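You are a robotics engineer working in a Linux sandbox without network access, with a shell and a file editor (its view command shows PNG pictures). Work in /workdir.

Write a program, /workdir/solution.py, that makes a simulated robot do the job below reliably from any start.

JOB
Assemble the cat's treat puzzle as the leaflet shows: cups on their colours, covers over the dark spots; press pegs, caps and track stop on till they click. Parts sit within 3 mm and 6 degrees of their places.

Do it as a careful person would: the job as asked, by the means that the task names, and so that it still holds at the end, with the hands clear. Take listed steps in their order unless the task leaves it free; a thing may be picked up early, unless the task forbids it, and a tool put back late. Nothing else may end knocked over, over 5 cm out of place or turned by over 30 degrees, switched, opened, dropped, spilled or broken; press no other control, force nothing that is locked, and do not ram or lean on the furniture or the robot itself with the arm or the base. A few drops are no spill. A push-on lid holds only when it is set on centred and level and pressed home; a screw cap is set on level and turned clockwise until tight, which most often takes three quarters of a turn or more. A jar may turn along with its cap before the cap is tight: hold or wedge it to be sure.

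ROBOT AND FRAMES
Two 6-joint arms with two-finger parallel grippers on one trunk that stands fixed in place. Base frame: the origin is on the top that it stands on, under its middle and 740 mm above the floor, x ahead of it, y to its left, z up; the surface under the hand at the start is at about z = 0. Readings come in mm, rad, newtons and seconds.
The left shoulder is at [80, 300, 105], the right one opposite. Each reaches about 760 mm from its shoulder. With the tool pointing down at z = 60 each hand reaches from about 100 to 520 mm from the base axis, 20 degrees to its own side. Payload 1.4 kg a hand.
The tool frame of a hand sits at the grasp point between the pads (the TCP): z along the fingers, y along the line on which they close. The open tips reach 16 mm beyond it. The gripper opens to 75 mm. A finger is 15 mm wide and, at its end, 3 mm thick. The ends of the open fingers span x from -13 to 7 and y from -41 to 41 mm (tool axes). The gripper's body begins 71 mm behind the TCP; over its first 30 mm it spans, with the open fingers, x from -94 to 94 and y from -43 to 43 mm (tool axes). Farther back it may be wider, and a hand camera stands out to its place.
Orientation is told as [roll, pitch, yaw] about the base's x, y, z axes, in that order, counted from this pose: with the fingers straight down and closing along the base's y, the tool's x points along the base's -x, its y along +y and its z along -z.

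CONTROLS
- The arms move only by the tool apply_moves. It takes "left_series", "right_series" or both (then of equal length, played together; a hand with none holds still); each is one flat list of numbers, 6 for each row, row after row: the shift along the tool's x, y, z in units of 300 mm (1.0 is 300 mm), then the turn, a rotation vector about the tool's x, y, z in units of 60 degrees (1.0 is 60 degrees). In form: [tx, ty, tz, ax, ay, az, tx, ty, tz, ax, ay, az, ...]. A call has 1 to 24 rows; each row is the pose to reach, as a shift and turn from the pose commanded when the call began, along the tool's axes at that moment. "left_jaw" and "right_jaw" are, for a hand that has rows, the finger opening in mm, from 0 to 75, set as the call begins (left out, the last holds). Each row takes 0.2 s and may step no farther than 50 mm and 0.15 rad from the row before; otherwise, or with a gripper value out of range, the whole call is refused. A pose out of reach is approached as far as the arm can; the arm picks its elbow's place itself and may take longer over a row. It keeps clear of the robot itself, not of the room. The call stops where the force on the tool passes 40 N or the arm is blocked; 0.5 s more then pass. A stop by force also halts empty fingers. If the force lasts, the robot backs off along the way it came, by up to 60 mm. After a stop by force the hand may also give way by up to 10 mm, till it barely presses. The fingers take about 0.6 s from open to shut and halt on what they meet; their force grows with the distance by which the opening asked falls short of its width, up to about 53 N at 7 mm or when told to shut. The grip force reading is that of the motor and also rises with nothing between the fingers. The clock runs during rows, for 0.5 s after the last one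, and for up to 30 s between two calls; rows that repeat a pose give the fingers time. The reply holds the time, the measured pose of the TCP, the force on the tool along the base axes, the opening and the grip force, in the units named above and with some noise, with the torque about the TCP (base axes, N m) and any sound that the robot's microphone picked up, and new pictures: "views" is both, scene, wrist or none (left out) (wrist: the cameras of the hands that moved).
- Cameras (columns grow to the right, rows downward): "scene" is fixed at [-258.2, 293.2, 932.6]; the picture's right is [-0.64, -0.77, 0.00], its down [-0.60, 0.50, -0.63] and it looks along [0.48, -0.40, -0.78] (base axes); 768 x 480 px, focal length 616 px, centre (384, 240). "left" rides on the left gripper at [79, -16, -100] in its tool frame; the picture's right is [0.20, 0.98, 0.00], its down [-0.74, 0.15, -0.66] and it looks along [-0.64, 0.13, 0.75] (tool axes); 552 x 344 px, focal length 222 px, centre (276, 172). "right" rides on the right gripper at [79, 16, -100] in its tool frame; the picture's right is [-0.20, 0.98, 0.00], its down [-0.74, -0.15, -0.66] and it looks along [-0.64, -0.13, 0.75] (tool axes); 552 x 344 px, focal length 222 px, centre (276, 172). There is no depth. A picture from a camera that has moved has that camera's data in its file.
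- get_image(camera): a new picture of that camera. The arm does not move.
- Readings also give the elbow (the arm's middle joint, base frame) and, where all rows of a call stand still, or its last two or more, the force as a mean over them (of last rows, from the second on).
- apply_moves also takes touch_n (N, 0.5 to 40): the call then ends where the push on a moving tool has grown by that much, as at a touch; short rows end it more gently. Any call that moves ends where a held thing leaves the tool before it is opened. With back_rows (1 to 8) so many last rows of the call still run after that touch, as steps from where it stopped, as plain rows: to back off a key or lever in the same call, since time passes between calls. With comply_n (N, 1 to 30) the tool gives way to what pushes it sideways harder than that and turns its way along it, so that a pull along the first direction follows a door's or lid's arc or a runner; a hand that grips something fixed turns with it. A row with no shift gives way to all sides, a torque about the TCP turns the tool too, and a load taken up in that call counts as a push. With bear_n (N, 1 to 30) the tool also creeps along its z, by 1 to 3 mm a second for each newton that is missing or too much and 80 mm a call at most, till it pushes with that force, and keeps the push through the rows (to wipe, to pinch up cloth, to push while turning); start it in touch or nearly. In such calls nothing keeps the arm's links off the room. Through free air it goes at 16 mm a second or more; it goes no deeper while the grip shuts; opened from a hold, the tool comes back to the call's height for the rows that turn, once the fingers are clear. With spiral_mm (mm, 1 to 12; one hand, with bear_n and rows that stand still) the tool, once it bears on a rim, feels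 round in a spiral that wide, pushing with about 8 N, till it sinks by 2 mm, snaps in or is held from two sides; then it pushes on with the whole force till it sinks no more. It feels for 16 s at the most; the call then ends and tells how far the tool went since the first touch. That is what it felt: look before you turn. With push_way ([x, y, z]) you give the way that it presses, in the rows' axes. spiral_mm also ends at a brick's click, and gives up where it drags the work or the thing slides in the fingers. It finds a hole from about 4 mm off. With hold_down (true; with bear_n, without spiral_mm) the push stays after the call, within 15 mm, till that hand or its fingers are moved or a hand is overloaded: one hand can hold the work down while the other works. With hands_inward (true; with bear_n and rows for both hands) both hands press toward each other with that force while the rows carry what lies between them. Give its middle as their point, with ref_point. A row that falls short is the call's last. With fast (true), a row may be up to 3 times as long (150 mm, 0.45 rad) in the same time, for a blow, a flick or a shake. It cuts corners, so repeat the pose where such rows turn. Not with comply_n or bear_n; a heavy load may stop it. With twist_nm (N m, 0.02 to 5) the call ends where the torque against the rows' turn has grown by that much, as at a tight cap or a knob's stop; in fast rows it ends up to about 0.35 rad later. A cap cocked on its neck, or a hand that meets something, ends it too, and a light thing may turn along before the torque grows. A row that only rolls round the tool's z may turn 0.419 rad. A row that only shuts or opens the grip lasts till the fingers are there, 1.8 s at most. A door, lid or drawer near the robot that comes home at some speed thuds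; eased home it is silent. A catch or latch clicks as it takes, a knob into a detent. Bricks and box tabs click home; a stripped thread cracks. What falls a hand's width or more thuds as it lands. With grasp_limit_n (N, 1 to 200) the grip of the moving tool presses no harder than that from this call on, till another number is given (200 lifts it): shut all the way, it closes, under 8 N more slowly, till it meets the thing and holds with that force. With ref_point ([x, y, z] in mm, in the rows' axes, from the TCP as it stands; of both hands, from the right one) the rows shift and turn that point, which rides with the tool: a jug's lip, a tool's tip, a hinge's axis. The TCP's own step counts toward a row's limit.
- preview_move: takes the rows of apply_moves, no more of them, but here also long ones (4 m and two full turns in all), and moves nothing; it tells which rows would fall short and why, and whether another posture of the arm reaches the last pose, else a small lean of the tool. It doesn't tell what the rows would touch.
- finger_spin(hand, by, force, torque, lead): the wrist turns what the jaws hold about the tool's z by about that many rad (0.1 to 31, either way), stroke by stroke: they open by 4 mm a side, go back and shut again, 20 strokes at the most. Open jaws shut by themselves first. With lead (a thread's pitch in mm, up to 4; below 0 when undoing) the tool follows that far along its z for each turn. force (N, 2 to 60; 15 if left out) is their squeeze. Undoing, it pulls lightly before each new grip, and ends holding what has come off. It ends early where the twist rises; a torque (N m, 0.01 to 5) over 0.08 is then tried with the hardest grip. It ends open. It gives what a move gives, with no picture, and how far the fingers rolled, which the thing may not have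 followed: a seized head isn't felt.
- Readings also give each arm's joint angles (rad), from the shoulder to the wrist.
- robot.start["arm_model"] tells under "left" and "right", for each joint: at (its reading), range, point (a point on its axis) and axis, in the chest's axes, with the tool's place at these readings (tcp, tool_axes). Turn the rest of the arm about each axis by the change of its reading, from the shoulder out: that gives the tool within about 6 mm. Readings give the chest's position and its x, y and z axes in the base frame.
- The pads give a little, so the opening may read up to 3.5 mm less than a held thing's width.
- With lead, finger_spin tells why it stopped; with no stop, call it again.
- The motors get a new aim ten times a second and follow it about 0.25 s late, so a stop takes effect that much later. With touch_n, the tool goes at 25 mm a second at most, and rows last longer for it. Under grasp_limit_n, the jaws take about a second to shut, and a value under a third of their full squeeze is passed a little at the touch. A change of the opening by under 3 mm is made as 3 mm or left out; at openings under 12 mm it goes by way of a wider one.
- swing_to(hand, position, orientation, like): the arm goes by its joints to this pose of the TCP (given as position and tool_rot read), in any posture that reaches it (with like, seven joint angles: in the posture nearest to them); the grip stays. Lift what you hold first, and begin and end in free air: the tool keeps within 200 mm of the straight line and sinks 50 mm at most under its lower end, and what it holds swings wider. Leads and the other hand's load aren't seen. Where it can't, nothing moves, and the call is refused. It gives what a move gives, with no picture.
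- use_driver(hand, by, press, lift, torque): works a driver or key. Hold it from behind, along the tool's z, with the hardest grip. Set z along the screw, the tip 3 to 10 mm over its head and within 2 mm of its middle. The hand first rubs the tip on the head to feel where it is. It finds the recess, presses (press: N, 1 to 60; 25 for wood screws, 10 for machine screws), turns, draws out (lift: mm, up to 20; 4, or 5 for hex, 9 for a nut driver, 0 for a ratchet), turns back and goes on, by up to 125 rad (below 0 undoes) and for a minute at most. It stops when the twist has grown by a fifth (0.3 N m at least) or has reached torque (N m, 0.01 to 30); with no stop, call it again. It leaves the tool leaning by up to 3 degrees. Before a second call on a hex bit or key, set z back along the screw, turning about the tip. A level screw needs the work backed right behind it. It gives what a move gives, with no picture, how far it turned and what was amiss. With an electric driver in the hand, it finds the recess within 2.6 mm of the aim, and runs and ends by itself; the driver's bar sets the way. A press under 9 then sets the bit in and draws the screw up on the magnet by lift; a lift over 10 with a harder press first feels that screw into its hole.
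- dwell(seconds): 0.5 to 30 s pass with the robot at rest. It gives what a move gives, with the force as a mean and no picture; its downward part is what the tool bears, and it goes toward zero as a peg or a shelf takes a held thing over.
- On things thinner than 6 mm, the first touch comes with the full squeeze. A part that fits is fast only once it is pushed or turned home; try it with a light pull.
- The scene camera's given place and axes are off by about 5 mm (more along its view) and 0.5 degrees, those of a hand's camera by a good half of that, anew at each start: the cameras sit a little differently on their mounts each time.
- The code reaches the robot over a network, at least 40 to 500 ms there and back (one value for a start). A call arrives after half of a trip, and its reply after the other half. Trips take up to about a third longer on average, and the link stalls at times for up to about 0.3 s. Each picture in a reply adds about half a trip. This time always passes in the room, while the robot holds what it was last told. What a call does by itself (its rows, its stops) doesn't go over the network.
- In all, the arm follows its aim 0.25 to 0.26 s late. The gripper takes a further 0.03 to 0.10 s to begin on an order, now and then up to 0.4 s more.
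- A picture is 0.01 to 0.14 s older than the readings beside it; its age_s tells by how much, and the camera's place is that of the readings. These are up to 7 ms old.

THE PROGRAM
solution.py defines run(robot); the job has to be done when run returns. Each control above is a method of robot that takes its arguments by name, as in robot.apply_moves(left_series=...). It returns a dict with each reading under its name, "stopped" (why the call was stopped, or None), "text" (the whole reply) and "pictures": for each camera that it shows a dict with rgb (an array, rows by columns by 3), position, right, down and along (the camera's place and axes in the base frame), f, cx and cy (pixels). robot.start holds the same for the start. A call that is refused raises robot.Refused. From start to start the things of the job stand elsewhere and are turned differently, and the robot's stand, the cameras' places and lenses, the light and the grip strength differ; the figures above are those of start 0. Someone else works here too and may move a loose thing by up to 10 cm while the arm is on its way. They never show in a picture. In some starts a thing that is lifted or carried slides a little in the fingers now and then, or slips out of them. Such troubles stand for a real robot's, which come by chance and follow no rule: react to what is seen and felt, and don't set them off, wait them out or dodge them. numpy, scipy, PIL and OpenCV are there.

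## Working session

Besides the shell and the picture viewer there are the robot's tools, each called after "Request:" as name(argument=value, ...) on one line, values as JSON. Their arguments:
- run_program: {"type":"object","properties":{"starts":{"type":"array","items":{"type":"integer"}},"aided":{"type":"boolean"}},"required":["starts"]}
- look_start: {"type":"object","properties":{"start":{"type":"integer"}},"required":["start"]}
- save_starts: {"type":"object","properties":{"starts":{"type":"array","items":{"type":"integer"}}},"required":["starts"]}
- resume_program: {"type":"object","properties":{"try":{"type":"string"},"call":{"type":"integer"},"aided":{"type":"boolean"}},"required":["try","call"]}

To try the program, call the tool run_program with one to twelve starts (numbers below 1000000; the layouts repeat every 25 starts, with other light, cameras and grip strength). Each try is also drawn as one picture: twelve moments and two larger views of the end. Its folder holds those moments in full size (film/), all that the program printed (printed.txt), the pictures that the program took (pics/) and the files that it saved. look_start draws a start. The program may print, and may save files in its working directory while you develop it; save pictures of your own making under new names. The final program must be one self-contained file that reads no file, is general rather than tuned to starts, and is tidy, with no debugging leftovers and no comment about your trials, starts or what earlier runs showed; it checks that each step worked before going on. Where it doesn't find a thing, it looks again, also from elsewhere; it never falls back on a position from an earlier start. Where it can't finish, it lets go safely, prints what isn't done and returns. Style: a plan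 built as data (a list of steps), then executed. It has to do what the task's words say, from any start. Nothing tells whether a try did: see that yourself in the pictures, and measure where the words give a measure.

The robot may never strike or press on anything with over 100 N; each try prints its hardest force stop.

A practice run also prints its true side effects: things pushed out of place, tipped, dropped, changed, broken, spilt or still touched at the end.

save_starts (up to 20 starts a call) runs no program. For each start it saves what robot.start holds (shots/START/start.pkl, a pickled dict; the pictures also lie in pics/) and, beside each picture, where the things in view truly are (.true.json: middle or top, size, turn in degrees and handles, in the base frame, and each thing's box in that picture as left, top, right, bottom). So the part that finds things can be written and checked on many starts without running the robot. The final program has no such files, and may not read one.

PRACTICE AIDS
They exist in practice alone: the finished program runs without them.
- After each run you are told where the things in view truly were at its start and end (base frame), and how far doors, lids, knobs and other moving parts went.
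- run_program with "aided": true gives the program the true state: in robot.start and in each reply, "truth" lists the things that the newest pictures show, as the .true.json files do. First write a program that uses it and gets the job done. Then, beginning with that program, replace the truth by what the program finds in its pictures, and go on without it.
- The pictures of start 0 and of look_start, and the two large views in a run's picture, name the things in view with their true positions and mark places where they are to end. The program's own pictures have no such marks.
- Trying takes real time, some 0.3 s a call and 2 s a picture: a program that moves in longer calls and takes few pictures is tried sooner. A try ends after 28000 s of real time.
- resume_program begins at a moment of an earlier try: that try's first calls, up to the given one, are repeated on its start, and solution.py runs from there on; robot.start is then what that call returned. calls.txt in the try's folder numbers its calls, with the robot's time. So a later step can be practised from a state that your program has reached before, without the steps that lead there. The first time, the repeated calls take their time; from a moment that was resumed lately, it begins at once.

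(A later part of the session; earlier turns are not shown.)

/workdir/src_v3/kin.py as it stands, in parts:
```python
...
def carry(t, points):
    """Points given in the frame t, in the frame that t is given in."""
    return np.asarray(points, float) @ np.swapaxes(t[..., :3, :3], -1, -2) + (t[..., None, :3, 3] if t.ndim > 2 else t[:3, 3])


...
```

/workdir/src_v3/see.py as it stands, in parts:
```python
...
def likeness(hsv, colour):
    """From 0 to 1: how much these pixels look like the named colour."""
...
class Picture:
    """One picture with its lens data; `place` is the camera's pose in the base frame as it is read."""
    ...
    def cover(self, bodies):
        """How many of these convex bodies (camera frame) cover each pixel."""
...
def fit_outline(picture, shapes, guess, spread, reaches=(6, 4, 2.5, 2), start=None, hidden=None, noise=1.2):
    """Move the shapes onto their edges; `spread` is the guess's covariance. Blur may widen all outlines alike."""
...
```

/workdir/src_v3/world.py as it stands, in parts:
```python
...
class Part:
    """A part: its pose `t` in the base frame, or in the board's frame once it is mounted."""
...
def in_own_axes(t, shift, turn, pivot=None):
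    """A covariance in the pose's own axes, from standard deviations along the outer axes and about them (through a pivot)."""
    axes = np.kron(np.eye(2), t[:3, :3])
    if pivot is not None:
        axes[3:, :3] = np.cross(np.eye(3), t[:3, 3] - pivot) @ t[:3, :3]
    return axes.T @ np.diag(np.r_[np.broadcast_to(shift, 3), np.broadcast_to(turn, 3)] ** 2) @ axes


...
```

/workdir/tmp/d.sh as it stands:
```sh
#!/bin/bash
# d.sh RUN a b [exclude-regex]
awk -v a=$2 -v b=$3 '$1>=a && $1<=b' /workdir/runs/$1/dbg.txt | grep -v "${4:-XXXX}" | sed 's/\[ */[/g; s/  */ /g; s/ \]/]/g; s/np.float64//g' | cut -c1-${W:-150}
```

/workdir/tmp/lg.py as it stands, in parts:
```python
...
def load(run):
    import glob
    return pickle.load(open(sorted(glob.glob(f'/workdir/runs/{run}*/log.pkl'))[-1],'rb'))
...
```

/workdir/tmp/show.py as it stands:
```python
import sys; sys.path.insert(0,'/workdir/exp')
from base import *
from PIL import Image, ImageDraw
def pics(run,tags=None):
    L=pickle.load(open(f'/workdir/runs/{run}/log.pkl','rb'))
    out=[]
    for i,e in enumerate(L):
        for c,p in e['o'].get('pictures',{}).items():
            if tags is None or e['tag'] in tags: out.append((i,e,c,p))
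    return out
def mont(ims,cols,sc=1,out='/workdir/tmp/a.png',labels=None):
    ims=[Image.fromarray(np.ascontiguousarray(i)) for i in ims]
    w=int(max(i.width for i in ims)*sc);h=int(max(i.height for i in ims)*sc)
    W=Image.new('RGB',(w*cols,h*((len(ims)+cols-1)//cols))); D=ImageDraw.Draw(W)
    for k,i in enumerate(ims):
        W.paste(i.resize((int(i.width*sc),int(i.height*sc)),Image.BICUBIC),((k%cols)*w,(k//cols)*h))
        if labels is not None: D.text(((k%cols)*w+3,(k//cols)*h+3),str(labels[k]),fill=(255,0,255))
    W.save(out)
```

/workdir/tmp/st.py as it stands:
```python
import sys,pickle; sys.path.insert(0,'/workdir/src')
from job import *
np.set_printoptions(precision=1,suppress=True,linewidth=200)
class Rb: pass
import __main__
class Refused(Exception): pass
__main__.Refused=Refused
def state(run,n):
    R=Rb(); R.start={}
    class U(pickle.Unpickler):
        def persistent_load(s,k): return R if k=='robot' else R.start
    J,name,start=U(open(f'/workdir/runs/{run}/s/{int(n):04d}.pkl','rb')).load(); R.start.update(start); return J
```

Request:
run_program(starts=[14,20,23,24,26,27], aided=true)

```text
start 14: the program ran to its end; ended at 1244 s after 588 calls; force stops 0; side effects: none; picture: runs/026_start14/film.png
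truly, at the start (base frame, mm): puzzle board middle [325.0, 100.0, 23.0], turned -90.0 degrees; red treat cup middle [339.0, 509.0, 22.0], turned 172.0 degrees; yellow treat cup middle [90.0, 136.0, 22.0], turned -100.0 degrees; green treat cup middle [314.0, 396.0, 22.0], turned -24.0 degrees; blue treat cup middle [230.0, 610.0, 22.0], turned -72.0 degrees; teal slider middle [490.0, 124.0, 16.0], turned 48.0 degrees; teal slider middle [155.0, -12.0, 16.0], turned 174.0 degrees; teal slider middle [248.0, -231.0, 16.0], turned 30.0 degrees; swivel cover middle [550.0, 507.0, 13.0], turned -174.0 degrees; swivel cover middle [160.0, 321.0, 13.0], turned -161.0 degrees; track stop middle [467.0, -109.0, 10.0], turned -106.0 degrees; pivot cap middle [246.0, 407.0, 9.0], turned 153.0 degrees; pivot cap middle [193.0, 442.0, 9.0], turned 87.0 degrees; orange peg middle [394.0, -137.0, 8.0], turned 22.0 degrees; orange peg middle [265.0, -160.0, 8.0], turned 83.0 degrees; orange peg middle [236.0, -348.0, 8.0], turned 52.0 degrees
truly, at the end (base frame, mm): puzzle board middle [325.0, 100.0, 23.0], turned -90.0 degrees; red treat cup middle [389.0, 246.0, 38.0], turned 76.0 degrees; yellow treat cup middle [389.0, 185.0, 38.0], turned 16.0 degrees; green treat cup middle [390.0, 127.0, 38.0], turned -159.0 degrees; blue treat cup middle [389.0, 65.0, 38.0], turned 0.0 degrees; teal slider middle [262.0, 228.0, 46.0], turned -90.0 degrees; teal slider middle [262.0, 184.0, 46.0], turned -90.0 degrees; teal slider middle [262.0, 138.0, 46.0], turned 90.0 degrees; swivel cover middle [326.0, 127.0, 43.0], turned -90.0 degrees; swivel cover middle [326.0, 227.0, 43.0], turned -90.0 degrees; track stop middle [261.0, 90.0, 37.0], turned -120.0 degrees; pivot cap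 middle [325.0, 250.0, 48.0], turned -72.0 degrees; pivot cap middle [325.0, 150.0, 48.0], turned -5.0 degrees; orange peg middle [357.0, -22.0, 49.0], turned -38.0 degrees; orange peg middle [378.0, -58.0, 49.0], turned 149.0 degrees; orange peg middle [336.0, 15.0, 49.0], turned 135.0 degrees
cover 2: the part slipped out
peg 4: the table is not where it should be
the puzzle is assembled

start 20: the program ran to its end; ended at 3217 s after 1009 calls; force stops 0; side effects: none; picture: runs/026_start20/film.png
truly, at the start (base frame, mm): puzzle board middle [322.0, -295.0, 23.0], turned -93.0 degrees; red treat cup middle [442.0, 1.0, 22.0], turned 30.0 degrees; yellow treat cup middle [121.0, -174.0, 22.0], turned -178.0 degrees; green treat cup middle [98.0, -80.0, 22.0], turned -167.0 degrees; blue treat cup middle [349.0, -21.0, 22.0], turned 117.0 degrees; teal slider middle [107.0, -638.0, 16.0], turned -144.0 degrees; teal slider middle [451.0, -557.0, 16.0], turned -173.0 degrees; teal slider middle [352.0, -712.0, 16.0], turned -95.0 degrees; swivel cover middle [380.0, 131.0, 13.0], turned 69.0 degrees; swivel cover middle [122.0, 5.0, 13.0], turned -22.0 degrees; track stop middle [543.0, -671.0, 10.0], turned -77.0 degrees; pivot cap middle [246.0, 168.0, 9.0], turned -117.0 degrees; pivot cap middle [418.0, -79.0, 9.0], turned -161.0 degrees; orange peg middle [100.0, -481.0, 8.0], turned -28.0 degrees; orange peg middle [438.0, -688.0, 8.0], turned -38.0 degrees; orange peg middle [249.0, -582.0, 8.0], turned 37.0 degrees
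truly, at the end (base frame, mm): puzzle board middle [322.0, -295.0, 23.0], turned -93.0 degrees; red treat cup middle [394.0, -152.0, 38.0], turned -40.0 degrees; yellow treat cup middle [121.0, -174.0, 22.0], turned -178.0 degrees; green treat cup middle [98.0, -80.0, 22.0], turned -167.0 degrees; blue treat cup middle [349.0, -21.0, 22.0], turned 117.0 degrees; teal slider middle [264.0, -208.0, 46.0], turned 87.0 degrees; teal slider middle [266.0, -164.0, 46.0], turned -93.0 degrees; teal slider middle [260.0, -252.0, 46.0], turned -93.0 degrees; swivel cover middle [323.0, -268.0, 43.0], turned -93.0 degrees; swivel cover middle [329.0, -168.0, 43.0], turned -93.0 degrees; track stop middle [258.0, -301.0, 37.0], turned 79.0 degrees; pivot cap middle [325.0, -245.0, 48.0], turned 150.0 degrees; pivot cap middle [331.0, -145.0, 48.0], turned 44.0 degrees; orange peg middle [329.0, -381.0, 49.0], turned 99.0 degrees; orange peg middle [306.0, -416.0, 49.0], turned 94.0 degrees; orange peg middle [347.0, -418.0, 49.0], turned -18.0 degrees
slider 2: the part has shifted in the fingers
yellow cup: the part is not where it was
yellow cup: no such part was found
yellow cup: no such part was found
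yellow cup: no such part was found
yellow cup: no such part was found
yellow cup: no such part was found
yellow cup: no such part was found
yellow cup: no such part was found
yellow cup: no such part was found
yellow cup: no such part was found
yellow cup: no such part was found
yellow cup: no such part was found
not done: yellow cup, green cup, blue cup

start 23: the program ran to its end; ended at 1464 s after 616 calls; force stops 1, the hardest at 40 N; side effects: none; picture: runs/026_start23/film.png
truly, at the start (base frame, mm): puzzle board middle [385.0, -286.0, 23.0], turned -90.0 degrees; red treat cup middle [492.0, 17.0, 22.0], turned 98.0 degrees; yellow treat cup middle [255.0, 34.0, 22.0], turned 108.0 degrees; green treat cup middle [377.0, 217.0, 22.0], turned 101.0 degrees; blue treat cup middle [411.0, 40.0, 22.0], turned -131.0 degrees; teal slider middle [178.0, -545.0, 16.0], turned -90.0 degrees; teal slider middle [323.0, -771.0, 16.0], turned 135.0 degrees; teal slider middle [287.0, -542.0, 16.0], turned 75.0 degrees; swivel cover middle [95.0, 92.0, 13.0], turned 5.0 degrees; swivel cover middle [194.0, -145.0, 13.0], turned 122.0 degrees; track stop middle [578.0, -695.0, 10.0], turned -125.0 degrees; pivot cap middle [315.0, 7.0, 9.0], turned -32.0 degrees; pivot cap middle [242.0, 125.0, 9.0], turned 153.0 degrees; orange peg middle [150.0, -288.0, 8.0], turned 65.0 degrees; orange peg middle [383.0, -687.0, 8.0], turned 95.0 degrees; orange peg middle [117.0, -631.0, 8.0], turned -178.0 degrees
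truly, at the end (base frame, mm): puzzle board middle [385.0, -286.0, 23.0], turned -90.0 degrees; red treat cup middle [449.0, -139.0, 38.0], turned -124.0 degrees; yellow treat cup middle [448.0, -199.0, 38.0], turned 19.0 degrees; green treat cup middle [449.0, -259.0, 38.0], turned -79.0 degrees; blue treat cup middle [449.0, -319.0, 38.0], turned 93.0 degrees; teal slider middle [320.0, -203.0, 46.0], turned 90.0 degrees; teal slider middle [321.0, -248.0, 46.0], turned -90.0 degrees; teal slider middle [320.0, -160.0, 46.0], turned -90.0 degrees; swivel cover middle [385.0, -259.0, 43.0], turned -90.0 degrees; swivel cover middle [384.0, -159.0, 43.0], turned -90.0 degrees; track stop middle [321.0, -297.0, 37.0], turned -90.0 degrees; pivot cap middle [384.0, -136.0, 48.0], turned -107.0 degrees; pivot cap middle [384.0, -236.0, 48.0], turned -117.0 degrees; orange peg middle [396.0, -372.0, 49.0], turned -135.0 degrees; orange peg middle [418.0, -408.0, 49.0], turned 98.0 degrees; orange peg middle [438.0, -372.0, 49.0], turned 48.0 degrees
the puzzle is assembled

start 24: the program ran to its end; ended at 1315 s after 591 calls; force stops 0; side effects: none; picture: runs/026_start24/film.png
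truly, at the start (base frame, mm): puzzle board middle [325.0, 0.0, 23.0], turned -90.0 degrees; red treat cup middle [475.0, 322.0, 22.0], turned 58.0 degrees; yellow treat cup middle [419.0, 454.0, 22.0], turned -95.0 degrees; green treat cup middle [217.0, 437.0, 22.0], turned 104.0 degrees; blue treat cup middle [129.0, 26.0, 22.0], turned -170.0 degrees; teal slider middle [193.0, -427.0, 16.0], turned 41.0 degrees; teal slider middle [524.0, -194.0, 16.0], turned -110.0 degrees; teal slider middle [259.0, -248.0, 16.0], turned 0.0 degrees; swivel cover middle [310.0, 408.0, 13.0], turned 124.0 degrees; swivel cover middle [230.0, 251.0, 13.0], turned 16.0 degrees; track stop middle [360.0, -313.0, 10.0], turned -100.0 degrees; pivot cap middle [398.0, 300.0, 9.0], turned 31.0 degrees; pivot cap middle [92.0, 130.0, 9.0], turned 41.0 degrees; orange peg middle [283.0, -379.0, 8.0], turned -88.0 degrees; orange peg middle [213.0, -308.0, 8.0], turned -57.0 degrees; orange peg middle [459.0, -157.0, 8.0], turned 70.0 degrees
truly, at the end (base frame, mm): puzzle board middle [325.0, 0.0, 23.0], turned -90.0 degrees; red treat cup middle [389.0, 147.0, 38.0], turned -138.0 degrees; green treat cup middle [388.0, 25.0, 38.0], turned 177.0 degrees; blue treat cup middle [389.0, -33.0, 38.0], turned 115.0 degrees; teal slider middle [262.0, 38.0, 46.0], turned -90.0 degrees; teal slider middle [262.0, 128.0, 46.0], turned -90.0 degrees; teal slider middle [261.0, 84.0, 46.0], turned -90.0 degrees; swivel cover middle [325.0, 27.0, 43.0], turned -90.0 degrees; swivel cover middle [325.0, 126.0, 43.0], turned -91.0 degrees; track stop middle [261.0, -10.0, 37.0], turned -62.0 degrees; pivot cap middle [325.0, 50.0, 48.0], turned 32.0 degrees; pivot cap middle [325.0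, 150.0, 48.0], turned -49.0 degrees; orange peg middle [316.0, -122.0, 49.0], turned 104.0 degrees; orange peg middle [336.0, -85.0, 49.0], turned -69.0 degrees; orange peg middle [378.0, -158.0, 49.0], turned 58.0 degrees; orange peg middle [378.0, -86.0, 49.0], turned 90.0 degrees
cover 1: the part is not where it was
the puzzle is assembled

start 26: the program ran to its end; ended at 1278 s after 609 calls; force stops 1, the hardest at 40 N; side effects: none; picture: runs/026_start26/film.png
truly, at the start (base frame, mm): puzzle board middle [325.0, 0.0, 23.0], turned -90.0 degrees; red treat cup middle [306.0, 478.0, 22.0], turned -130.0 degrees; yellow treat cup middle [496.0, 470.0, 22.0], turned -162.0 degrees; green treat cup middle [246.0, 364.0, 22.0], turned 15.0 degrees; blue treat cup middle [74.0, 108.0, 22.0], turned 90.0 degrees; teal slider middle [160.0, 114.0, 16.0], turned 89.0 degrees; teal slider middle [344.0, -317.0, 16.0], turned -108.0 degrees; teal slider middle [437.0, -446.0, 16.0], turned 18.0 degrees; swivel cover middle [557.0, 205.0, 13.0], turned 88.0 degrees; swivel cover middle [217.0, 251.0, 13.0], turned 151.0 degrees; track stop middle [447.0, -231.0, 10.0], turned -58.0 degrees; pivot cap middle [399.0, 435.0, 9.0], turned -130.0 degrees; pivot cap middle [609.0, 297.0, 9.0], turned 67.0 degrees; orange peg middle [188.0, -27.0, 8.0], turned -168.0 degrees; orange peg middle [206.0, -276.0, 8.0], turned -75.0 degrees; orange peg middle [466.0, -343.0, 8.0], turned 9.0 degrees
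truly, at the end (base frame, mm): puzzle board middle [325.0, 0.0, 23.0], turned -90.0 degrees; red treat cup middle [389.0, 147.0, 38.0], turned 138.0 degrees; yellow treat cup middle [389.0, 87.0, 38.0], turned -57.0 degrees; green treat cup middle [389.0, 26.0, 38.0], turned 74.0 degrees; blue treat cup middle [389.0, -34.0, 38.0], turned 154.0 degrees; teal slider middle [261.0, 83.0, 46.0], turned -90.0 degrees; teal slider middle [260.0, 127.0, 46.0], turned -90.0 degrees; teal slider middle [262.0, 39.0, 46.0], turned -90.0 degrees; swivel cover middle [325.0, 27.0, 43.0], turned -90.0 degrees; swivel cover middle [325.0, 128.0, 43.0], turned -90.0 degrees; track stop middle [261.0, -10.0, 37.0], turned 127.0 degrees; pivot cap middle [325.0, 50.0, 48.0], turned 142.0 degrees; pivot cap middle [325.0, 150.0, 48.0], turned -8.0 degrees; orange peg middle [357.0, -122.0, 49.0], turned 61.0 degrees; orange peg middle [336.0, -85.0, 49.0], turned -60.0 degrees; orange peg middle [378.0, -85.0, 49.0], turned -33.0 degrees
the puzzle is assembled

start 27: the program ran to its end; ended at 1587 s after 605 calls; force stops 0; side effects: none; picture: runs/026_start27/film.png
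truly, at the start (base frame, mm): puzzle board middle [229.0, 298.0, 23.0], turned -91.0 degrees; red treat cup middle [88.0, 526.0, 22.0], turned -35.0 degrees; yellow treat cup middle [280.0, 805.0, 22.0], turned 69.0 degrees; green treat cup middle [335.0, 541.0, 22.0], turned 3.0 degrees; blue treat cup middle [138.0, 718.0, 22.0], turned 88.0 degrees; teal slider middle [173.0, -72.0, 16.0], turned -44.0 degrees; teal slider middle [391.0, 109.0, 16.0], turned -75.0 degrees; teal slider middle [411.0, -100.0, 16.0], turned 11.0 degrees; swivel cover middle [367.0, 616.0, 13.0], turned -172.0 degrees; swivel cover middle [432.0, 537.0, 13.0], turned -60.0 degrees; track stop middle [295.0, 10.0, 10.0], turned -59.0 degrees; pivot cap middle [287.0, 729.0, 9.0], turned -173.0 degrees; pivot cap middle [237.0, 689.0, 9.0], turned 18.0 degrees; orange peg middle [389.0, 29.0, 8.0], turned -85.0 degrees; orange peg middle [263.0, 76.0, 8.0], turned 49.0 degrees; orange peg middle [159.0, 46.0, 8.0], turned 53.0 degrees
truly, at the end (base frame, mm): puzzle board middle [229.0, 298.0, 23.0], turned -91.0 degrees; red treat cup middle [295.0, 443.0, 38.0], turned -118.0 degrees; yellow treat cup middle [295.0, 384.0, 38.0], turned 130.0 degrees; green treat cup middle [294.0, 324.0, 38.0], turned -88.0 degrees; blue treat cup middle [293.0, 264.0, 38.0], turned 177.0 degrees; teal slider middle [166.0, 382.0, 46.0], turned -92.0 degrees; teal slider middle [166.0, 427.0, 46.0], turned -91.0 degrees; teal slider middle [166.0, 338.0, 46.0], turned 88.0 degrees; swivel cover middle [230.0, 324.0, 43.0], turned -91.0 degrees; swivel cover middle [231.0, 425.0, 43.0], turned -91.0 degrees; track stop middle [165.0, 288.0, 37.0], turned -49.0 degrees; pivot cap middle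 [230.0, 348.0, 48.0], turned 140.0 degrees; pivot cap middle [231.0, 448.0, 48.0], turned -59.0 degrees; orange peg middle [281.0, 211.0, 49.0], turned -18.0 degrees; orange peg middle [280.0, 138.0, 49.0], turned 63.0 degrees; orange peg middle [302.0, 175.0, 49.0], turned -144.0 degrees
the puzzle is assembled
```

```bash
cd /workdir/tmp; W=150 ./d.sh 026_start20 0 2000 "held \|sink\|press\|aimed\|board " | awk '/yellow cup/{f=1} f' | head -8; grep stock ../runs/026_start20/dbg.txt; cat v.py
```

```text
551 ===== yellow cup clock 1331 cpu 144
551 take right cost 0.0 lean 0 roll 0 open 58 [122.2 -169. 21.8] 0
552 part ['40/90'] [-1.2 -1.8 -0.] axis 0 ('true', array([0. , 3.3, -0.2]), -178.0, 0)
552 TROUBLE the part is not where it was
554 search yellow []
555 search yellow []
557 search yellow []
559 search yellow []
42 stock red(445,4)4.3 yel(122,-169)2.1 gre(99,-76)4.1 blu(351,-19)3.0 tea(104,-636)3.5 tea(450,-555)3.4 tea(350,-712)2.0 pur(384,139)4.7 pur(128,6)4.2 ora(349,-541)5.3 ora(179,-590)3.9 ora(102,-480)3.8 ora(439,-689)2.3 ora(210,-698)1.9 ora(252,-578)1.5 ora(124,-360)1.0 bla(542,-670)3.0 whi(420,-78)6.2 whi(249,171)2.0 24 views clock 161 cpu 40
"v.py RUN cols halfsize zoom n1 n2 ... : raw crops round the part (k/*.pkl); prefix o = overlay"
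import sys,glob,pickle; sys.path.insert(0,'/workdir/src')
from vw import *
def kept(run,n):
    f=sorted(glob.glob(f'/workdir/runs/{run}/k/{int(n):04d}_*'))[0]; return f,pickle.load(open(f,'rb'))
def centre(d):
    p=Part(d['kind'],d['colour']); t=d.get('t',d['guess'] if 'doubt' in d else inv(d['camera'])@d['guess']); c=carry(t,p.points.mean(0)); return c[:2]/c[2]*d['f']+d['centre']
if __name__=='__main__':
    run,cols,h,z=sys.argv[1],int(sys.argv[2]),int(sys.argv[3]),float(sys.argv[4]); ims=[]; gam=float(os.environ.get('G',1))
    for a in sys.argv[5:]:
        if '_' in a: run=a; continue
        f,d=kept(run,a.lstrip('o')); px=centre(d); im=d['rgb']; s=1
        if a[0]=='o': im=cv2.imread(f.replace('/k/','/o/').replace('.pkl','.jpg'))[::-1,::-1,::-1]; s=2
        M=np.array([[s/z,0,(px[0]-h)*s],[0,s/z,(px[1]-h)*s]]); n=int(2*h*z)
        im=(cv2.warpAffine(im.copy(),M,(n,n),flags=cv2.WARP_INVERSE_MAP|cv2.INTER_CUBIC)[::-1,::-1]/255.).astype(np.float32)**gam; im=im.copy()
        cv2.putText(im,run[-2:]+' '+f.split('/')[-1][:-4],(2,12),0,.4,(1,1,0)); ims.append(im)
    tile(ims,cols)
```

```bash
cd /workdir/tmp; python v.py 026_start20 2 80 3 552 o552; cat ../src/see.py
```

```text
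import cv2
from kin import *

# ---------------------------------------------------------------- pictures and outline fitting
HUES = {  # hue, half width of the hue band, least saturation, and how bright light shifts the hue and the saturation
    "red": (0, 10, 0.42, 0, 0), "orange": (19, 7, 0.64, 8, -0.1), "yellow": (45, 12, 0.58, 5, -0.1), "green": (128, 26, 0.33, 0, 0),
    "teal": (177, 18, 0.36, 0, 0), "blue": (222, 14, 0.46, 0, 0), "purple": (267, 22, 0.33, 0, 0), "wood": (33, 12, 0.24, 0, 0)}


def ramp(x, low, high):
    return np.clip((x - low) / (high - low), 0, 1)


def hsv_of(rgb):
    return cv2.cvtColor(np.ascontiguousarray(rgb, np.float32).reshape(-1, 1, 3), cv2.COLOR_RGB2HSV).reshape(rgb.shape)


def likeness(hsv, colour):
    """From 0 to 1: how much these pixels look like the named colour."""
    hue, sat, val = np.moveaxis(hsv, -1, 0)
    if colour == "white":
        return ramp(sat, 0.34, 0.2) * ramp(val, 0.2, 0.35)
    if colour == "black":
        return ramp(val, 0.36, 0.22) * ramp(sat * val, 0.11, 0.06)
    if colour == "brown":
        return ramp(val, 0.72, 0.55) * ramp(np.abs((hue - 22 + 180) % 360 - 180), 35, 20) * ramp(sat, 0.1, 0.2)
    centre, width, least, drift, fade = HUES[colour]
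    bright = ramp(val, 0.45, 0.85)
    off = np.abs((hue - centre - drift * bright + 180) % 360 - 180)
    return ramp(off, width + 4, width - 1) * ramp(sat - fade * bright, least - 0.07, least + 0.05) * ramp(val, 0.03, 0.07)


class Picture:
    """One picture with its lens data; `place` is the camera's pose in the base frame as it is read."""

    def __init__(self, shot):
        self.rgb = shot["rgb"].astype(np.float32) / 255
        self.soft = cv2.GaussianBlur(self.rgb, (0, 0), 0.6)
        self.hsv = hsv_of(self.soft)
        self.f, self.centre = shot["f"], np.array([shot["cx"], shot["cy"]]) - 0.5
        axes = Rotation.from_matrix(np.c_[shot["right"], shot["down"], shot["along"]]).as_matrix()
        self.place = pose(shot["position"], axes)
        self.height, self.width = self.rgb.shape[:2]
        self.hidden = np.zeros((self.height, self.width), np.uint8)

    def project(self, points):
        return points[..., :2] / np.maximum(points[..., 2:], 8.0) * self.f + self.centre

    def rays(self, pixels):
        pixels = np.asarray(pixels, float)
        return np.concatenate([(pixels - self.centre) / self.f, np.ones(pixels.shape[:-1] + (1,))], -1)

    def inside(self, pixels, margin=0):
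        return ((pixels >= margin) & (pixels <= np.array([self.width, self.height]) - 1 - margin)).all(-1)

    def at(self, image, pixels):
        p = np.round(pixels).astype(int)
        return image[np.clip(p[..., 1], 0, self.height - 1), np.clip(p[..., 0], 0, self.width - 1)]

    def sample(self, pixels):
        p = pixels.astype(np.float32)
        return cv2.remap(self.soft, p[..., 0], p[..., 1], cv2.INTER_LINEAR, borderMode=cv2.BORDER_REPLICATE)

    def hull(self, points):
        """Indices and pixels of the outline of a convex body given in the camera's frame."""
        pixels = self.project(points)
        order = cv2.convexHull(pixels.astype(np.float32), returnPoints=False)[:, 0]
        return order, pixels[order]

    def cover(self, bodies):
        """How many of these convex bodies (camera frame) cover each pixel."""
        count = np.zeros((self.height, self.width), np.uint8)
        for points in bodies:
            if points[:, 2].max() > 8:
                corners = self.hull(points)[1]
                low = np.maximum(corners.min(0), 0).astype(int)
                high = np.minimum(corners.max(0) + 2, (self.width, self.height)).astype(int)
                if (high > low).all():
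                    patch = np.zeros((high - low)[::-1], np.uint8)
                    cv2.fillConvexPoly(patch, np.round((corners - low) * 8).astype(np.int32), 1, shift=3)
                    count[low[1]:high[1], low[0]:high[0]] += patch
        return count


class Shape:
    """A convex body or a flat mark, with its colour and the colour that surrounds it where these are known."""

    def __init__(self, points, colour, around=None, solid=True, weight=1.0):
        self.points, self.colour, self.around = np.asarray(points, float), colour, around
        self.solid, self.weight = solid, weight


def lathe(profile, centre=(0, 0), sides=28):
    """Corners of a round body from (radius, z) pairs."""
    a = np.arange(sides) * 2 * np.pi / sides
    grow = 2 / (1 + np.cos(np.pi / sides))
    return np.array([(centre[0] + grow * r * np.cos(t), centre[1] + grow * r * np.sin(t), z) for r, z in profile for t in a])


def block(xs, ys, zs):
    return np.array([(x, y, z) for x in xs for y in ys for z in zs], float)


def in_front(points, depth, near=25):
    """The corners of that part of a convex body which lies before the camera."""
    front = depth >= near
    share = ((depth[front, None] - near) / (depth[front, None] - depth[~front]))[..., None]
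    return np.r_[points[front], (points[front, None] + share * (points[~front] - points[front, None])).reshape(-1, 3)]


def outline(picture, shapes, t, hidden, spacing=2.5):
    """Visible outline samples of the shapes at the pose t: points in their frame, image normals, shape numbers."""
    bodies = [carry(t, s.points) for s in shapes]
    count = picture.cover([b for b, s in zip(bodies, shapes) if s.solid])
    points, normals, owners = [np.zeros((0, 3))], [np.zeros((0, 2))], [np.zeros(0, int)]
    for n, (shape, body) in enumerate(zip(shapes, bodies)):
        if shape.weight == 0 or body[:, 2].max() < 30:
            continue
        own = shape.points if body[:, 2].min() > 25 else in_front(shape.points, body[:, 2])
        body = carry(t, own)
        order, corners = picture.hull(body)
        if len(order) < 3 or (corners.max(0) < 0).any() or (corners.min(0) > (picture.width, picture.height)).any():
            continue
        step = np.roll(corners, -1, 0) - corners
        length = np.maximum(np.linalg.norm(step, axis=1), 1e-6)
        ends = np.cumsum(length)
        along = np.linspace(0, ends[-1], int(np.clip(ends[-1] / spacing, 8, 3000)), endpoint=False)
        k = np.searchsorted(ends, along, side="right")
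        a, b = order[k], order[(k + 1) % len(order)]
        part = 1 - (ends[k] - along) / length[k]
        part = part * body[a, 2] / np.maximum(part * body[a, 2] + (1 - part) * body[b, 2], 1e-6)
        p = own[a] + part[:, None] * (own[b] - own[a])
        normal = np.c_[step[k, 1], -step[k, 0]] / length[k, None]
        pixels = picture.project(carry(t, p))
        keep = picture.inside(pixels, 3) & (picture.at(hidden, pixels) == 0)
        keep &= picture.at(count, pixels + 2.2 * normal) == 0
        if not shape.solid:
            keep &= picture.at(count, pixels - 2.0 * normal) == 0
        keep &= np.cumsum(keep) % (keep.sum() // 140 + 1) == 0
        points.append(p[keep])
        normals.append(normal[keep])
        owners.append(np.full(keep.sum(), n))
    return np.concatenate(points), np.concatenate(normals), np.concatenate(owners)


def edge_scores(picture, shapes, pixels, normals, owners, reach):
    """For steps of half a pixel along each normal: how well an edge of the expected colours fits there."""
    steps = np.arange(-2 * reach - 4, 2 * reach + 5) / 2
    rgb = picture.sample(pixels[:, None] + steps[:, None] * normals[:, None])
    hsv = hsv_of(rgb)
    slope = np.linalg.norm(rgb[:, 5:-3] - rgb[:, 3:-5], axis=-1) / (0.25 + (hsv[:, :-8, 2] + hsv[:, 8:, 2]) / 2)
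    fits = np.zeros(slope.shape, np.float32)
    kinds = [(s.colour, s.around) for s in shapes]
    for colour, around in set(kinds):
        rows = np.array([k == (colour, around) for k in kinds])[owners]
        inner, outer = hsv[rows, :-8], hsv[rows, 8:]
        like = likeness(hsv[rows], colour) if colour else None
        if colour is None:
            fit = 0.4
        elif colour in ("brown", "black"):
            fit = like[:, :-8] * ramp(inner[..., 2] / (outer[..., 2] + 1e-3), 0.85, 0.68)
        elif colour == "white" and around is None:
            lighter = np.maximum(ramp(inner[..., 2] - outer[..., 2], 0.0, 0.06), ramp(outer[..., 1] - inner[..., 1], 0.1, 0.2))
            fit = like[:, :-8] * np.maximum(lighter, 0.3)
        else:
            fit = np.maximum(like[:, :-8] * (1 - 0.9 * like[:, 8:]), 0.3 * (reach <= 2 and around is None))
        fits[rows] = fit * (likeness(outer, around) if around else 1)
    return steps[4:-4], slope, fits


def find_edges(picture, shapes, pixels, normals, owners, reach):
    """The offset along each normal to its best edge, and how good that edge is."""
    steps, slope, fits = edge_scores(picture, shapes, pixels, normals, owners, reach)
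    peak = np.zeros(slope.shape, bool)
    peak[:, 1:-1] = (slope[:, 1:-1] >= slope[:, :-2]) & (slope[:, 1:-1] > slope[:, 2:])
    quality = np.sqrt(ramp(slope, 0.015, 0.25)) * fits * peak
    best = np.clip((quality * (1 - 0.45 * (steps / reach) ** 2)).argmax(1), 1, len(steps) - 2)
    rows = np.arange(len(best))
    before, here, after = slope[rows, best - 1], slope[rows, best], slope[rows, best + 1]
    fine = np.clip(0.5 * (before - after) / np.minimum(before - 2 * here + after, -1e-6), -0.5, 0.5)
    return steps[best] + fine / 2, quality[rows, best]


class Fit:
    """A fitted pose in the camera's frame, its covariance (own frame), and how much of the outline bears it out."""

    def __init__(self, t, cov, borne_out, owners):
        self.t, self.cov, self.borne_out, self.owners = t, cov, borne_out, owners
        self.agree, self.seen = int(borne_out.sum()), len(owners)
        self.share = self.agree / max(self.seen, 1)


def fit_outline(picture, shapes, guess, spread, reaches=(6, 4, 2.5, 2), start=None, hidden=None, noise=1.2):
    """Move the shapes onto their edges; `spread` is the guess's covariance. Blur may widen all outlines alike."""
    hidden = picture.hidden if hidden is None else hidden
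    prior = np.diag([0.4 ** -2] * 7)
    prior[:6, :6] = np.linalg.inv(spread)
    t, wider = (guess if start is None else start), 0.0
    weights = np.array([s.weight for s in shapes])
    for reach in reaches:
        points, normals, owners = outline(picture, shapes, t, hidden)
        seen = len(points)
        if seen < 6:
            return Fit(t, spread, np.zeros(seen, bool), owners)
        pixels = picture.project(carry(t, points))
        offsets, quality = find_edges(picture, shapes, pixels, normals, owners, reach)
        edges = pixels + offsets[:, None] * normals
        for width in (reach, reach / 2, max(reach / 4, 0.5)):
            seen_at = carry(t, points)
            miss = ((edges - picture.project(seen_at)) * normals).sum(1) - wider
            pull = np.c_[normals, -(normals * seen_at[:, :2]).sum(1) / seen_at[:, 2]] * (picture.f / seen_at[:, 2:]) @ t[:3, :3]
            jacobian = np.c_[pull, np.cross(points, pull), np.ones(seen)]
            w = weights[owners] * ramp(quality, 0.05, 0.6) / (1 + (miss / width) ** 2) ** 2 / noise ** 2
            info = prior + jacobian.T @ (w[:, None] * jacobian)
            step = np.linalg.solve(info, jacobian.T @ (w * miss) - prior @ np.r_[untwist(inv(guess) @ t), wider])
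            t, wider = t @ twist(step[:6]), wider + step[6]
    return Fit(t, np.linalg.inv(info)[:6, :6], (np.abs(miss) < 1.1) & (quality > 0.15), owners)


def slide_onto_edges(picture, shapes, t, reach, hidden=None, turns=(0.0,)):
    """Shift and turn the shapes across the picture, by up to `reach` pixels, to where their outline fits best."""
    points, normals, owners = outline(picture, shapes, t, picture.hidden if hidden is None else hidden, 3.5)
    if len(points) < 6:
        return t
    seen_at = carry(t, points)
    pixels = picture.project(seen_at)
    _, slope, fits = edge_scores(picture, shapes, pixels, normals, owners, reach)
    quality = cv2.GaussianBlur((np.sqrt(ramp(slope, 0.015, 0.25)) * fits).astype(np.float32), (11, 1), 1 + reach / 10)
    line = np.linspace(-reach, reach, 2 * min(int(reach), 14) + 1)
    shifts = np.stack(np.meshgrid(line, line), -1).reshape(-1, 2)
    shifts = shifts[np.hypot(*shifts.T) <= reach]
    middle = seen_at.mean(0)
    options = []
    for turn in turns:
        turned = pose(middle) @ twist(np.r_[0, 0, 0, turn * unit(middle)]) @ pose(-middle)
        flow = picture.project(carry(turned, seen_at)) - pixels
        index = np.clip(np.round(2 * (shifts @ normals.T + (flow * normals).sum(1) + reach)).astype(int), 0, 4 * reach)
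        total = quality[np.arange(len(points)), index].sum(1)
        options.append((total.max(), shifts[total.argmax()], turned))
    _, shift, turned = max(options, key=lambda o: o[0])
    return shifted(turned @ t, np.r_[shift * middle[2] / picture.f, 0])
```

View /workdir/tmp/a.png

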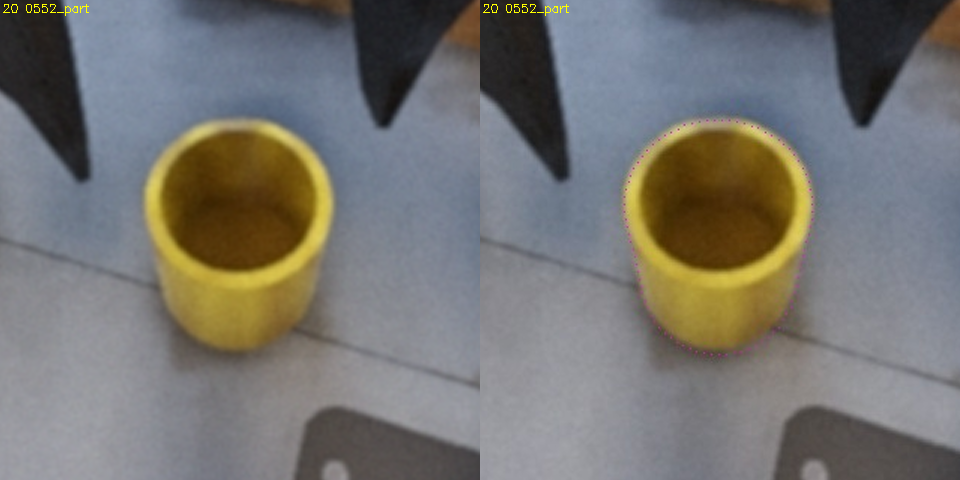

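```bash
cd /workdir/tmp; cat k.py; cat > g8.py <<'E'
from st import *
import glob
def pic_of(d):
    p=Picture(dict(rgb=d['rgb'],f=d['f'],cx=d['centre'][0]+.5,cy=d['centre'][1]+.5,right=(1,0,0),down=(0,1,0),along=(0,0,1),position=(0,0,0)))
    p.blind=np.unpackbits(d['gripper'])[:p.height*p.width].reshape(p.height,p.width); p.hidden=p.blind; return p
if __name__=='__main__':
  R={}
  for f in sorted(glob.glob('/workdir/runs/02[2356]_*/k/*_part.pkl')):
    d=pickle.load(open(f,'rb')); p=pic_of(d); P=Part(d['kind'],d['colour']); t=d['t']
    sp=in_own_axes(t,1.5,0.02)
    a=fit_outline(p,P.shapes,t,sp,(2,2),hidden=p.blind); b=fit_outline(p,P.edges,t,sp,(2,2),hidden=p.blind)
    body=p.cover([carry(t,s.points) for s in P.edges])>p.blind*9
    col=likeness(p.hsv[body],P.colour).mean() if body.sum()>1 else 0
    R.setdefault(d['colour'],[]).append((a.share,b.share,col,a.agree))
    if a.share<.62 or col<.5: print(f[14:-9],d['colour'],'%.2f %.2f %.2f'%(a.share,b.share,col),a.agree)
  for k,v in R.items(): print(k,len(v),np.round(np.percentile(v,[3,20,50],axis=0).T,2).tolist())
E
python g8.py
```

```text
import sys,glob,pickle; sys.path.insert(0,'/workdir/src')
from vw import *
np.set_printoptions(precision=1,suppress=True,linewidth=200)
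def K(run,n):
    f=sorted(glob.glob(f'/workdir/runs/{run}/k/{int(n):04d}_*'))[0]; return Kf(f)
def Kf(f):
    d=pickle.load(open(f,'rb')); p=Picture.__new__(Picture); p.rgb=d['rgb']; revive(p); p.f=d['f']; p.centre=d['centre']; p.height,p.width=p.rgb.shape[:2]
    p.gripper=np.unpackbits(d['gripper']).reshape(p.height,p.width); p.hidden=p.blind=p.gripper; d['file']=f; return p,d
def generic(S): return [Shape(s.points,None,solid=s.solid,weight=s.weight) for s in S]
022_start8/k/0421 orange 0.07 0.09 0.03 4
023_start18/k/0083 teal 0.42 0.50 0.60 46
025_start14/k/0038 teal 0.00 0.00 0.00 0
025_start17/k/0531 orange 0.49 0.57 0.06 18
025_start17/k/0540 orange 0.46 0.46 0.87 26
025_start17/k/0541 orange 0.39 0.39 0.75 23
025_start17/k/0578 orange 0.35 0.43 0.93 22
025_start20/k/0103 black 0.00 0.01 0.39 0
025_start21/k/0039 teal 0.00 0.00 0.00 0
025_start22/k/0319 orange 0.94 0.98 0.44 47
026_start24/k/0164 purple 0.15 0.23 0.35 17
026_start26/k/0312 orange 0.94 0.98 0.45 49
026_start27/k/0345 orange 0.94 0.96 0.47 50
teal 75 [[0.47, 0.87, 0.92], [0.54, 0.86, 0.92], [0.62, 0.88, 0.92], [49.52, 75.8, 80.0]]
black 68 [[0.69, 0.85, 0.94], [0.86, 0.94, 0.98], [0.65, 0.81, 0.93], [38.01, 46.0, 53.5]]
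purple 43 [[0.81, 0.92, 0.95], [0.82, 0.91, 0.95], [0.87, 0.89, 0.92], [52.26, 92.4, 104.0]]
white 37 [[0.83, 0.89, 0.92], [0.82, 0.9, 0.95], [0.85, 0.95, 1.0], [39.24, 43.0, 48.0]]
orange 332 [[0.87, 0.94, 0.98], [0.91, 0.98, 1.0], [0.62, 0.79, 0.84], [36.0, 42.0, 48.0]]
red 16 [[0.83, 0.94, 0.97], [0.86, 0.97, 0.98], [0.79, 0.83, 0.91], [70.6, 82.0, 85.0]]
yellow 14 [[0.77, 0.91, 0.97], [0.83, 0.97, 0.99], [0.71, 0.76, 0.82], [69.68, 77.6, 84.0]]
green 16 [[0.77, 0.83, 0.88], [0.83, 0.86, 0.94], [0.61, 0.75, 0.8], [65.6, 74.0, 79.5]]
blue 14 [[0.91, 0.93, 0.96], [0.92, 0.96, 0.98], [0.89, 0.9, 0.91], [78.17, 80.6, 83.5]]
```

View /workdir/runs/026_start26/film.png

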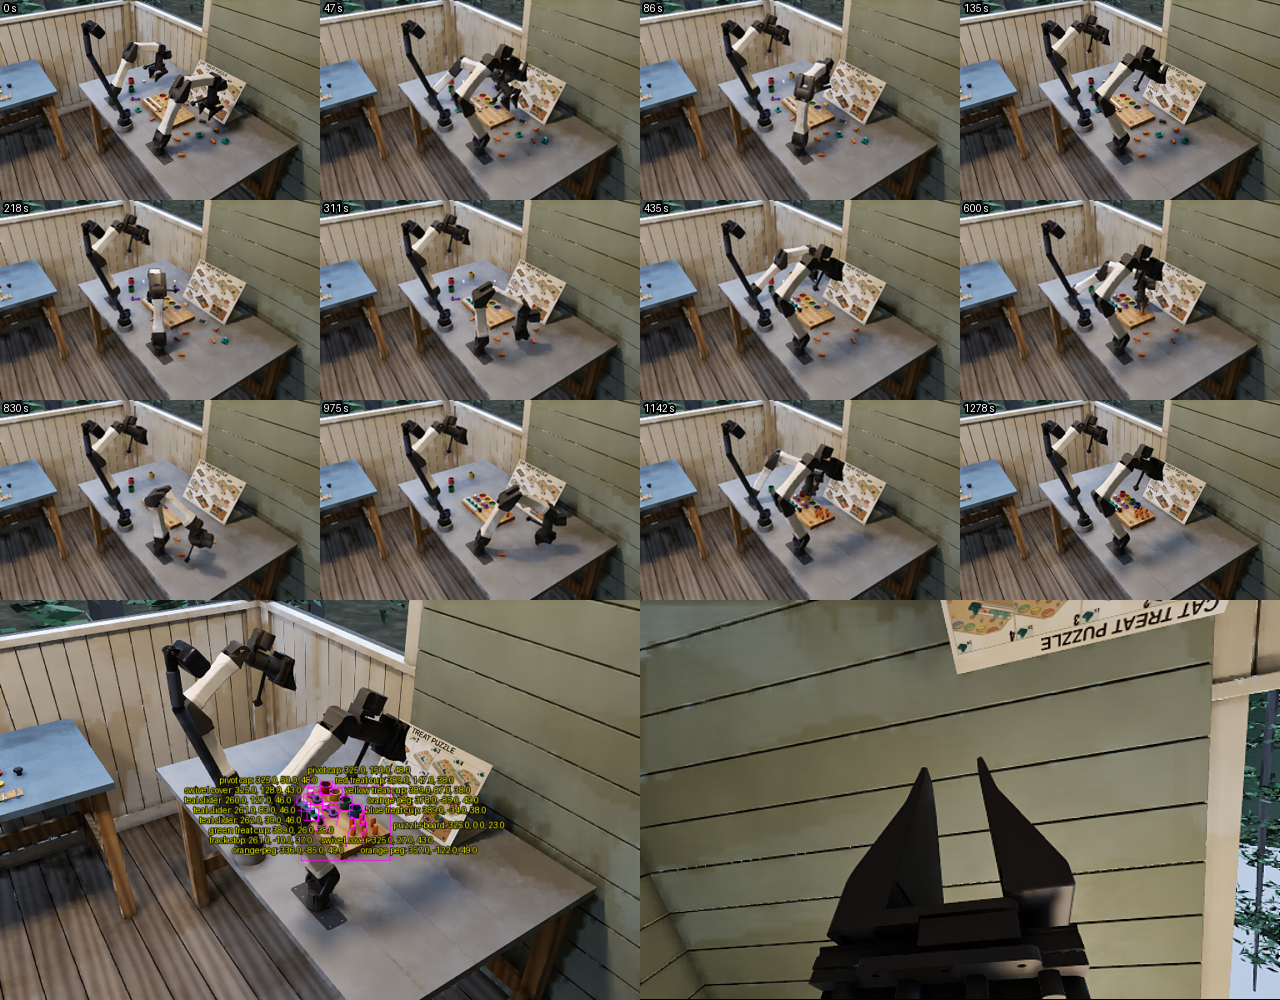

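```bash
cd /workdir; cat tmp/leaf.py | head -30; ls tmp/*.png pics | head -40
```

```text
from show import *
from see import *
from scipy.optimize import least_squares
# hand-picked corners TL,TR,BR,BL of the sheet in scene pictures
C={1:[(1242-768,122),(1357-768,203),(1296-768,291),None],3:[(1219-768,537-480),(1403-768,629-480),(1335-768,730-480),None],
 10:[(1288/2*0+519,578-480),(621,691-480),(538,776-480),None],15:[(1257-768,519-480),(1436-768,624-480),(1349-768,724-480),None],
 8:[(236,92),(374,6),None,(293,203)],9:[(935-768,136),(1076-768,8),(1111-768,130),None],0:[(202,55),None,(425,120),(265,199)],16:[(159,84),(290,8),(348,120),None],19:[(1297-768,492-480),(1451-768,657-480),None,(1219-768,600-480)]}
P={s:Picture(pickle.load(open(f'../shots/{s}/start.pkl','rb'))['pictures']['scene']) for s in C}
def corners(z,k):
    w,l,a=z[:3]; x,y,yaw=z[3+3*k:6+3*k]
    return carry(pose((x,y,0),rot(2,yaw)),[(l*np.cos(a),w/2,l*np.sin(a)),(l*np.cos(a),-w/2,l*np.sin(a)),(0,-w/2,0),(0,w/2,0)])
def res(z):
    r=[]
    for k,s in enumerate(C):
        px=P[s].project(carry(inv(P[s].place),corners(z,k)))
        r+=[px[i]-c for i,c in enumerate(C[s]) if c]
    return np.ravel(r)
f=least_squares(res,np.r_[400,300,1.0,np.ravel([[560,y,0] for y in (0,200,-200,200,300,-100,-200,-150,0)])],x_scale='jac'); print(f.x[:2],np.degrees(f.x[2]),np.abs(f.fun).max()); print(dict(zip(C,(f.x[3:].reshape(-1,3)*[1,1,57.3]).round(0).tolist())))
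w,l,a=f.x[:3]; ims=[]
for k,s in enumerate(C):
    px=P[s].project(carry(inv(P[s].place),corners(f.x,k)))
    H=cv2.getPerspectiveTransform(np.float32(px),np.float32([(0,0),(w,0),(w,l),(0,l)])); ims.append(cv2.warpPerspective(P[s].rgb,H,(int(w),int(l))))
med=np.median([i/np.percentile(i,85,axis=(0,1)) for i in ims],0); np.save('leaf.npy',med); mont([(np.clip(med,0,1)*255).astype(np.uint8)],1,1)
tmp/a.png
tmp/b.png
tmp/c0.png
tmp/m0.png
tmp/m12.png
tmp/m16.png
tmp/m20.png
tmp/m24.png
tmp/m4.png
tmp/m8.png

pics:
```

```bash
cd /workdir; for r in runs/00[1-6]*; do echo $r $(ls $r/pics/*.png | wc -l) $(ls $r | tr '\n' ' '); done; grep -l -i "above\|leaf" exp/*.py tmp/*.py
```

```text
runs/002_start1 3 pics
runs/004_start1 3 calls.txt film film.png pics printed.txt solution.py
runs/005_start1 12 calls.txt film film.png log.pkl pics printed.txt solution.py
runs/006_start0 56 calls.txt film film.png log.pkl pics printed.txt solution.py
exp/ex.py
tmp/built.py
tmp/e1.py
tmp/e2.py
tmp/e3.py
tmp/f2.py
tmp/f4.py
tmp/g5.py
tmp/leaf.py
tmp/p1.py
tmp/paw.py
tmp/t2.py
tmp/t3.py
tmp/t5.py
tmp/t6.py
tmp/t7.py
tmp/why3.py
```

```bash
cd /workdir; python - <<'E'
import cv2,glob,numpy as np
F=sorted(glob.glob('runs/005_start1/pics/*.png')); print([f.split('/')[-1] for f in F])
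ims=[cv2.imread(f) for f in F if 'scene' not in f and '000_' not in f]
ims=[cv2.resize(i[::-1,::-1],(414,258)) for i in ims]
while len(ims)%3: ims.append(ims[0]*0)
cv2.imwrite('tmp/a.png',np.vstack([np.hstack(ims[i:i+3]) for i in range(0,len(ims),3)]))
E
```

```text
['000_left.png', '000_right.png', '000_scene.png', '004_left.png', '006_left.png', '009_left.png', '011_left.png', '013_left.png', '015_left.png', '017_left.png', '018_left.png', '021_scene.png']
```

View /workdir/tmp/a.png

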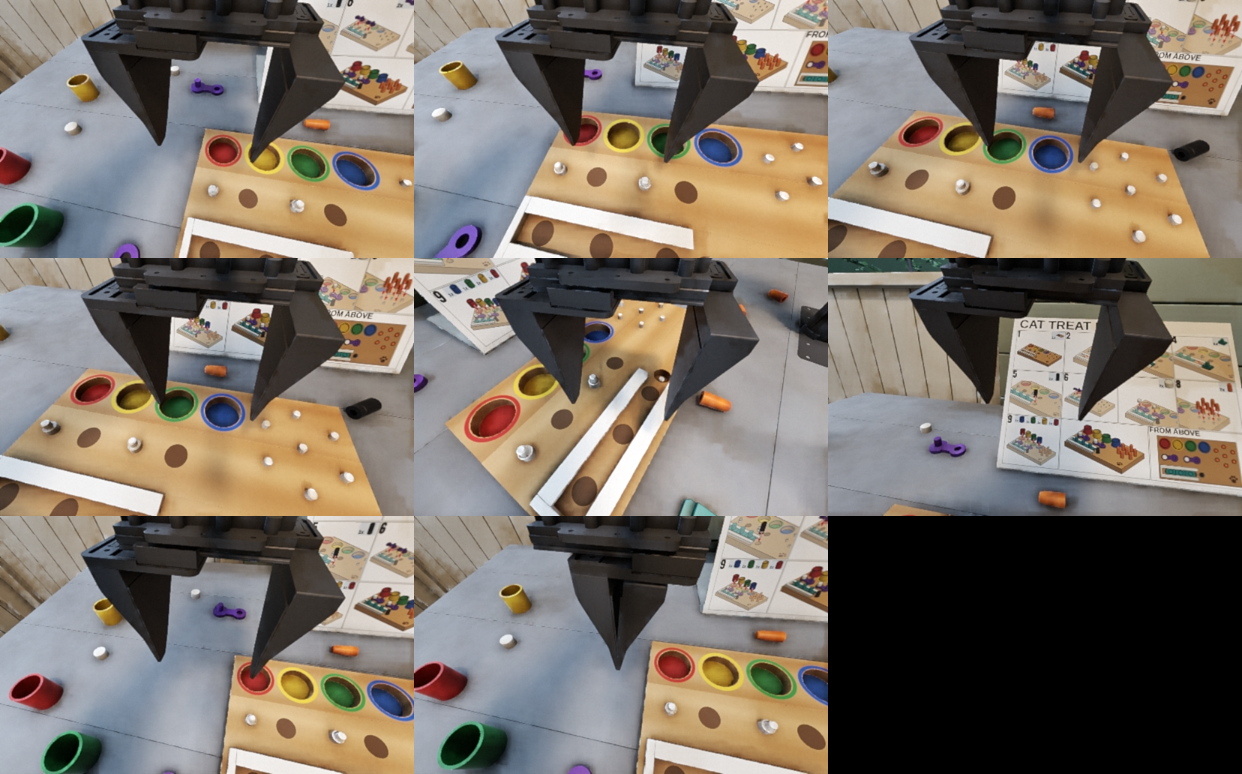

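```bash
cd /workdir; python - <<'E'
import cv2,glob,numpy as np,json
best=[]
for f in sorted(glob.glob('runs/00[5-9]_*/pics/*.png')+glob.glob('runs/01[0-5]_*/pics/*.png')):
    if 'scene' in f: continue
    j=json.load(open(f[:-4]+'.json'))
    if 'along' in j and j['along'][0]>.6 and j['position'][0]>330: best.append((f,np.round(j['position']).tolist(),np.round(j['along'],1).tolist()))
for b in best[:14]: print(b)
if not best: print(j)
E
```

```text
('runs/006_start0/pics/080_right.png', [337.0, -547.0, 117.0], [0.9, -0.1, -0.3])
('runs/008_start10/pics/007_right.png', [431.0, -282.0, 123.0], [1.0, -0.1, -0.1])
('runs/008_start10/pics/010_right.png', [433.0, -225.0, 124.0], [1.0, -0.1, -0.1])
('runs/008_start10/pics/014_right.png', [450.0, -187.0, 148.0], [1.0, -0.1, -0.1])
('runs/008_start10/pics/017_right.png', [462.0, -94.0, 181.0], [1.0, -0.1, -0.1])
('runs/009_start10/pics/007_right.png', [444.0, -366.0, 136.0], [1.0, -0.1, -0.1])
('runs/009_start10/pics/010_right.png', [445.0, -368.0, 134.0], [1.0, -0.1, -0.1])
('runs/009_start10/pics/014_right.png', [481.0, -155.0, 189.0], [1.0, -0.1, 0.1])
('runs/009_start10/pics/017_right.png', [486.0, -271.0, 186.0], [1.0, -0.1, 0.1])
('runs/009_start10/pics/021_right.png', [483.0, -361.0, 194.0], [1.0, -0.1, 0.1])
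('runs/013_start25/pics/058_left.png', [341.0, 211.0, 160.0], [0.7, -0.2, -0.7])
('runs/013_start25/pics/069_left.png', [332.0, 213.0, 157.0], [0.7, -0.2, -0.7])
```

```bash
cd /workdir; python - <<'E'
import cv2,numpy as np
a=cv2.imread('runs/009_start10/pics/007_right.png')[::-1,::-1]; b=cv2.imread('runs/008_start10/pics/010_right.png')[::-1,::-1]
cv2.imwrite('tmp/a.png',np.vstack([cv2.resize(x[120:],None,fx=2,fy=2,interpolation=cv2.INTER_CUBIC) for x in (a,b)]))
E
```

```text
(no output)
```

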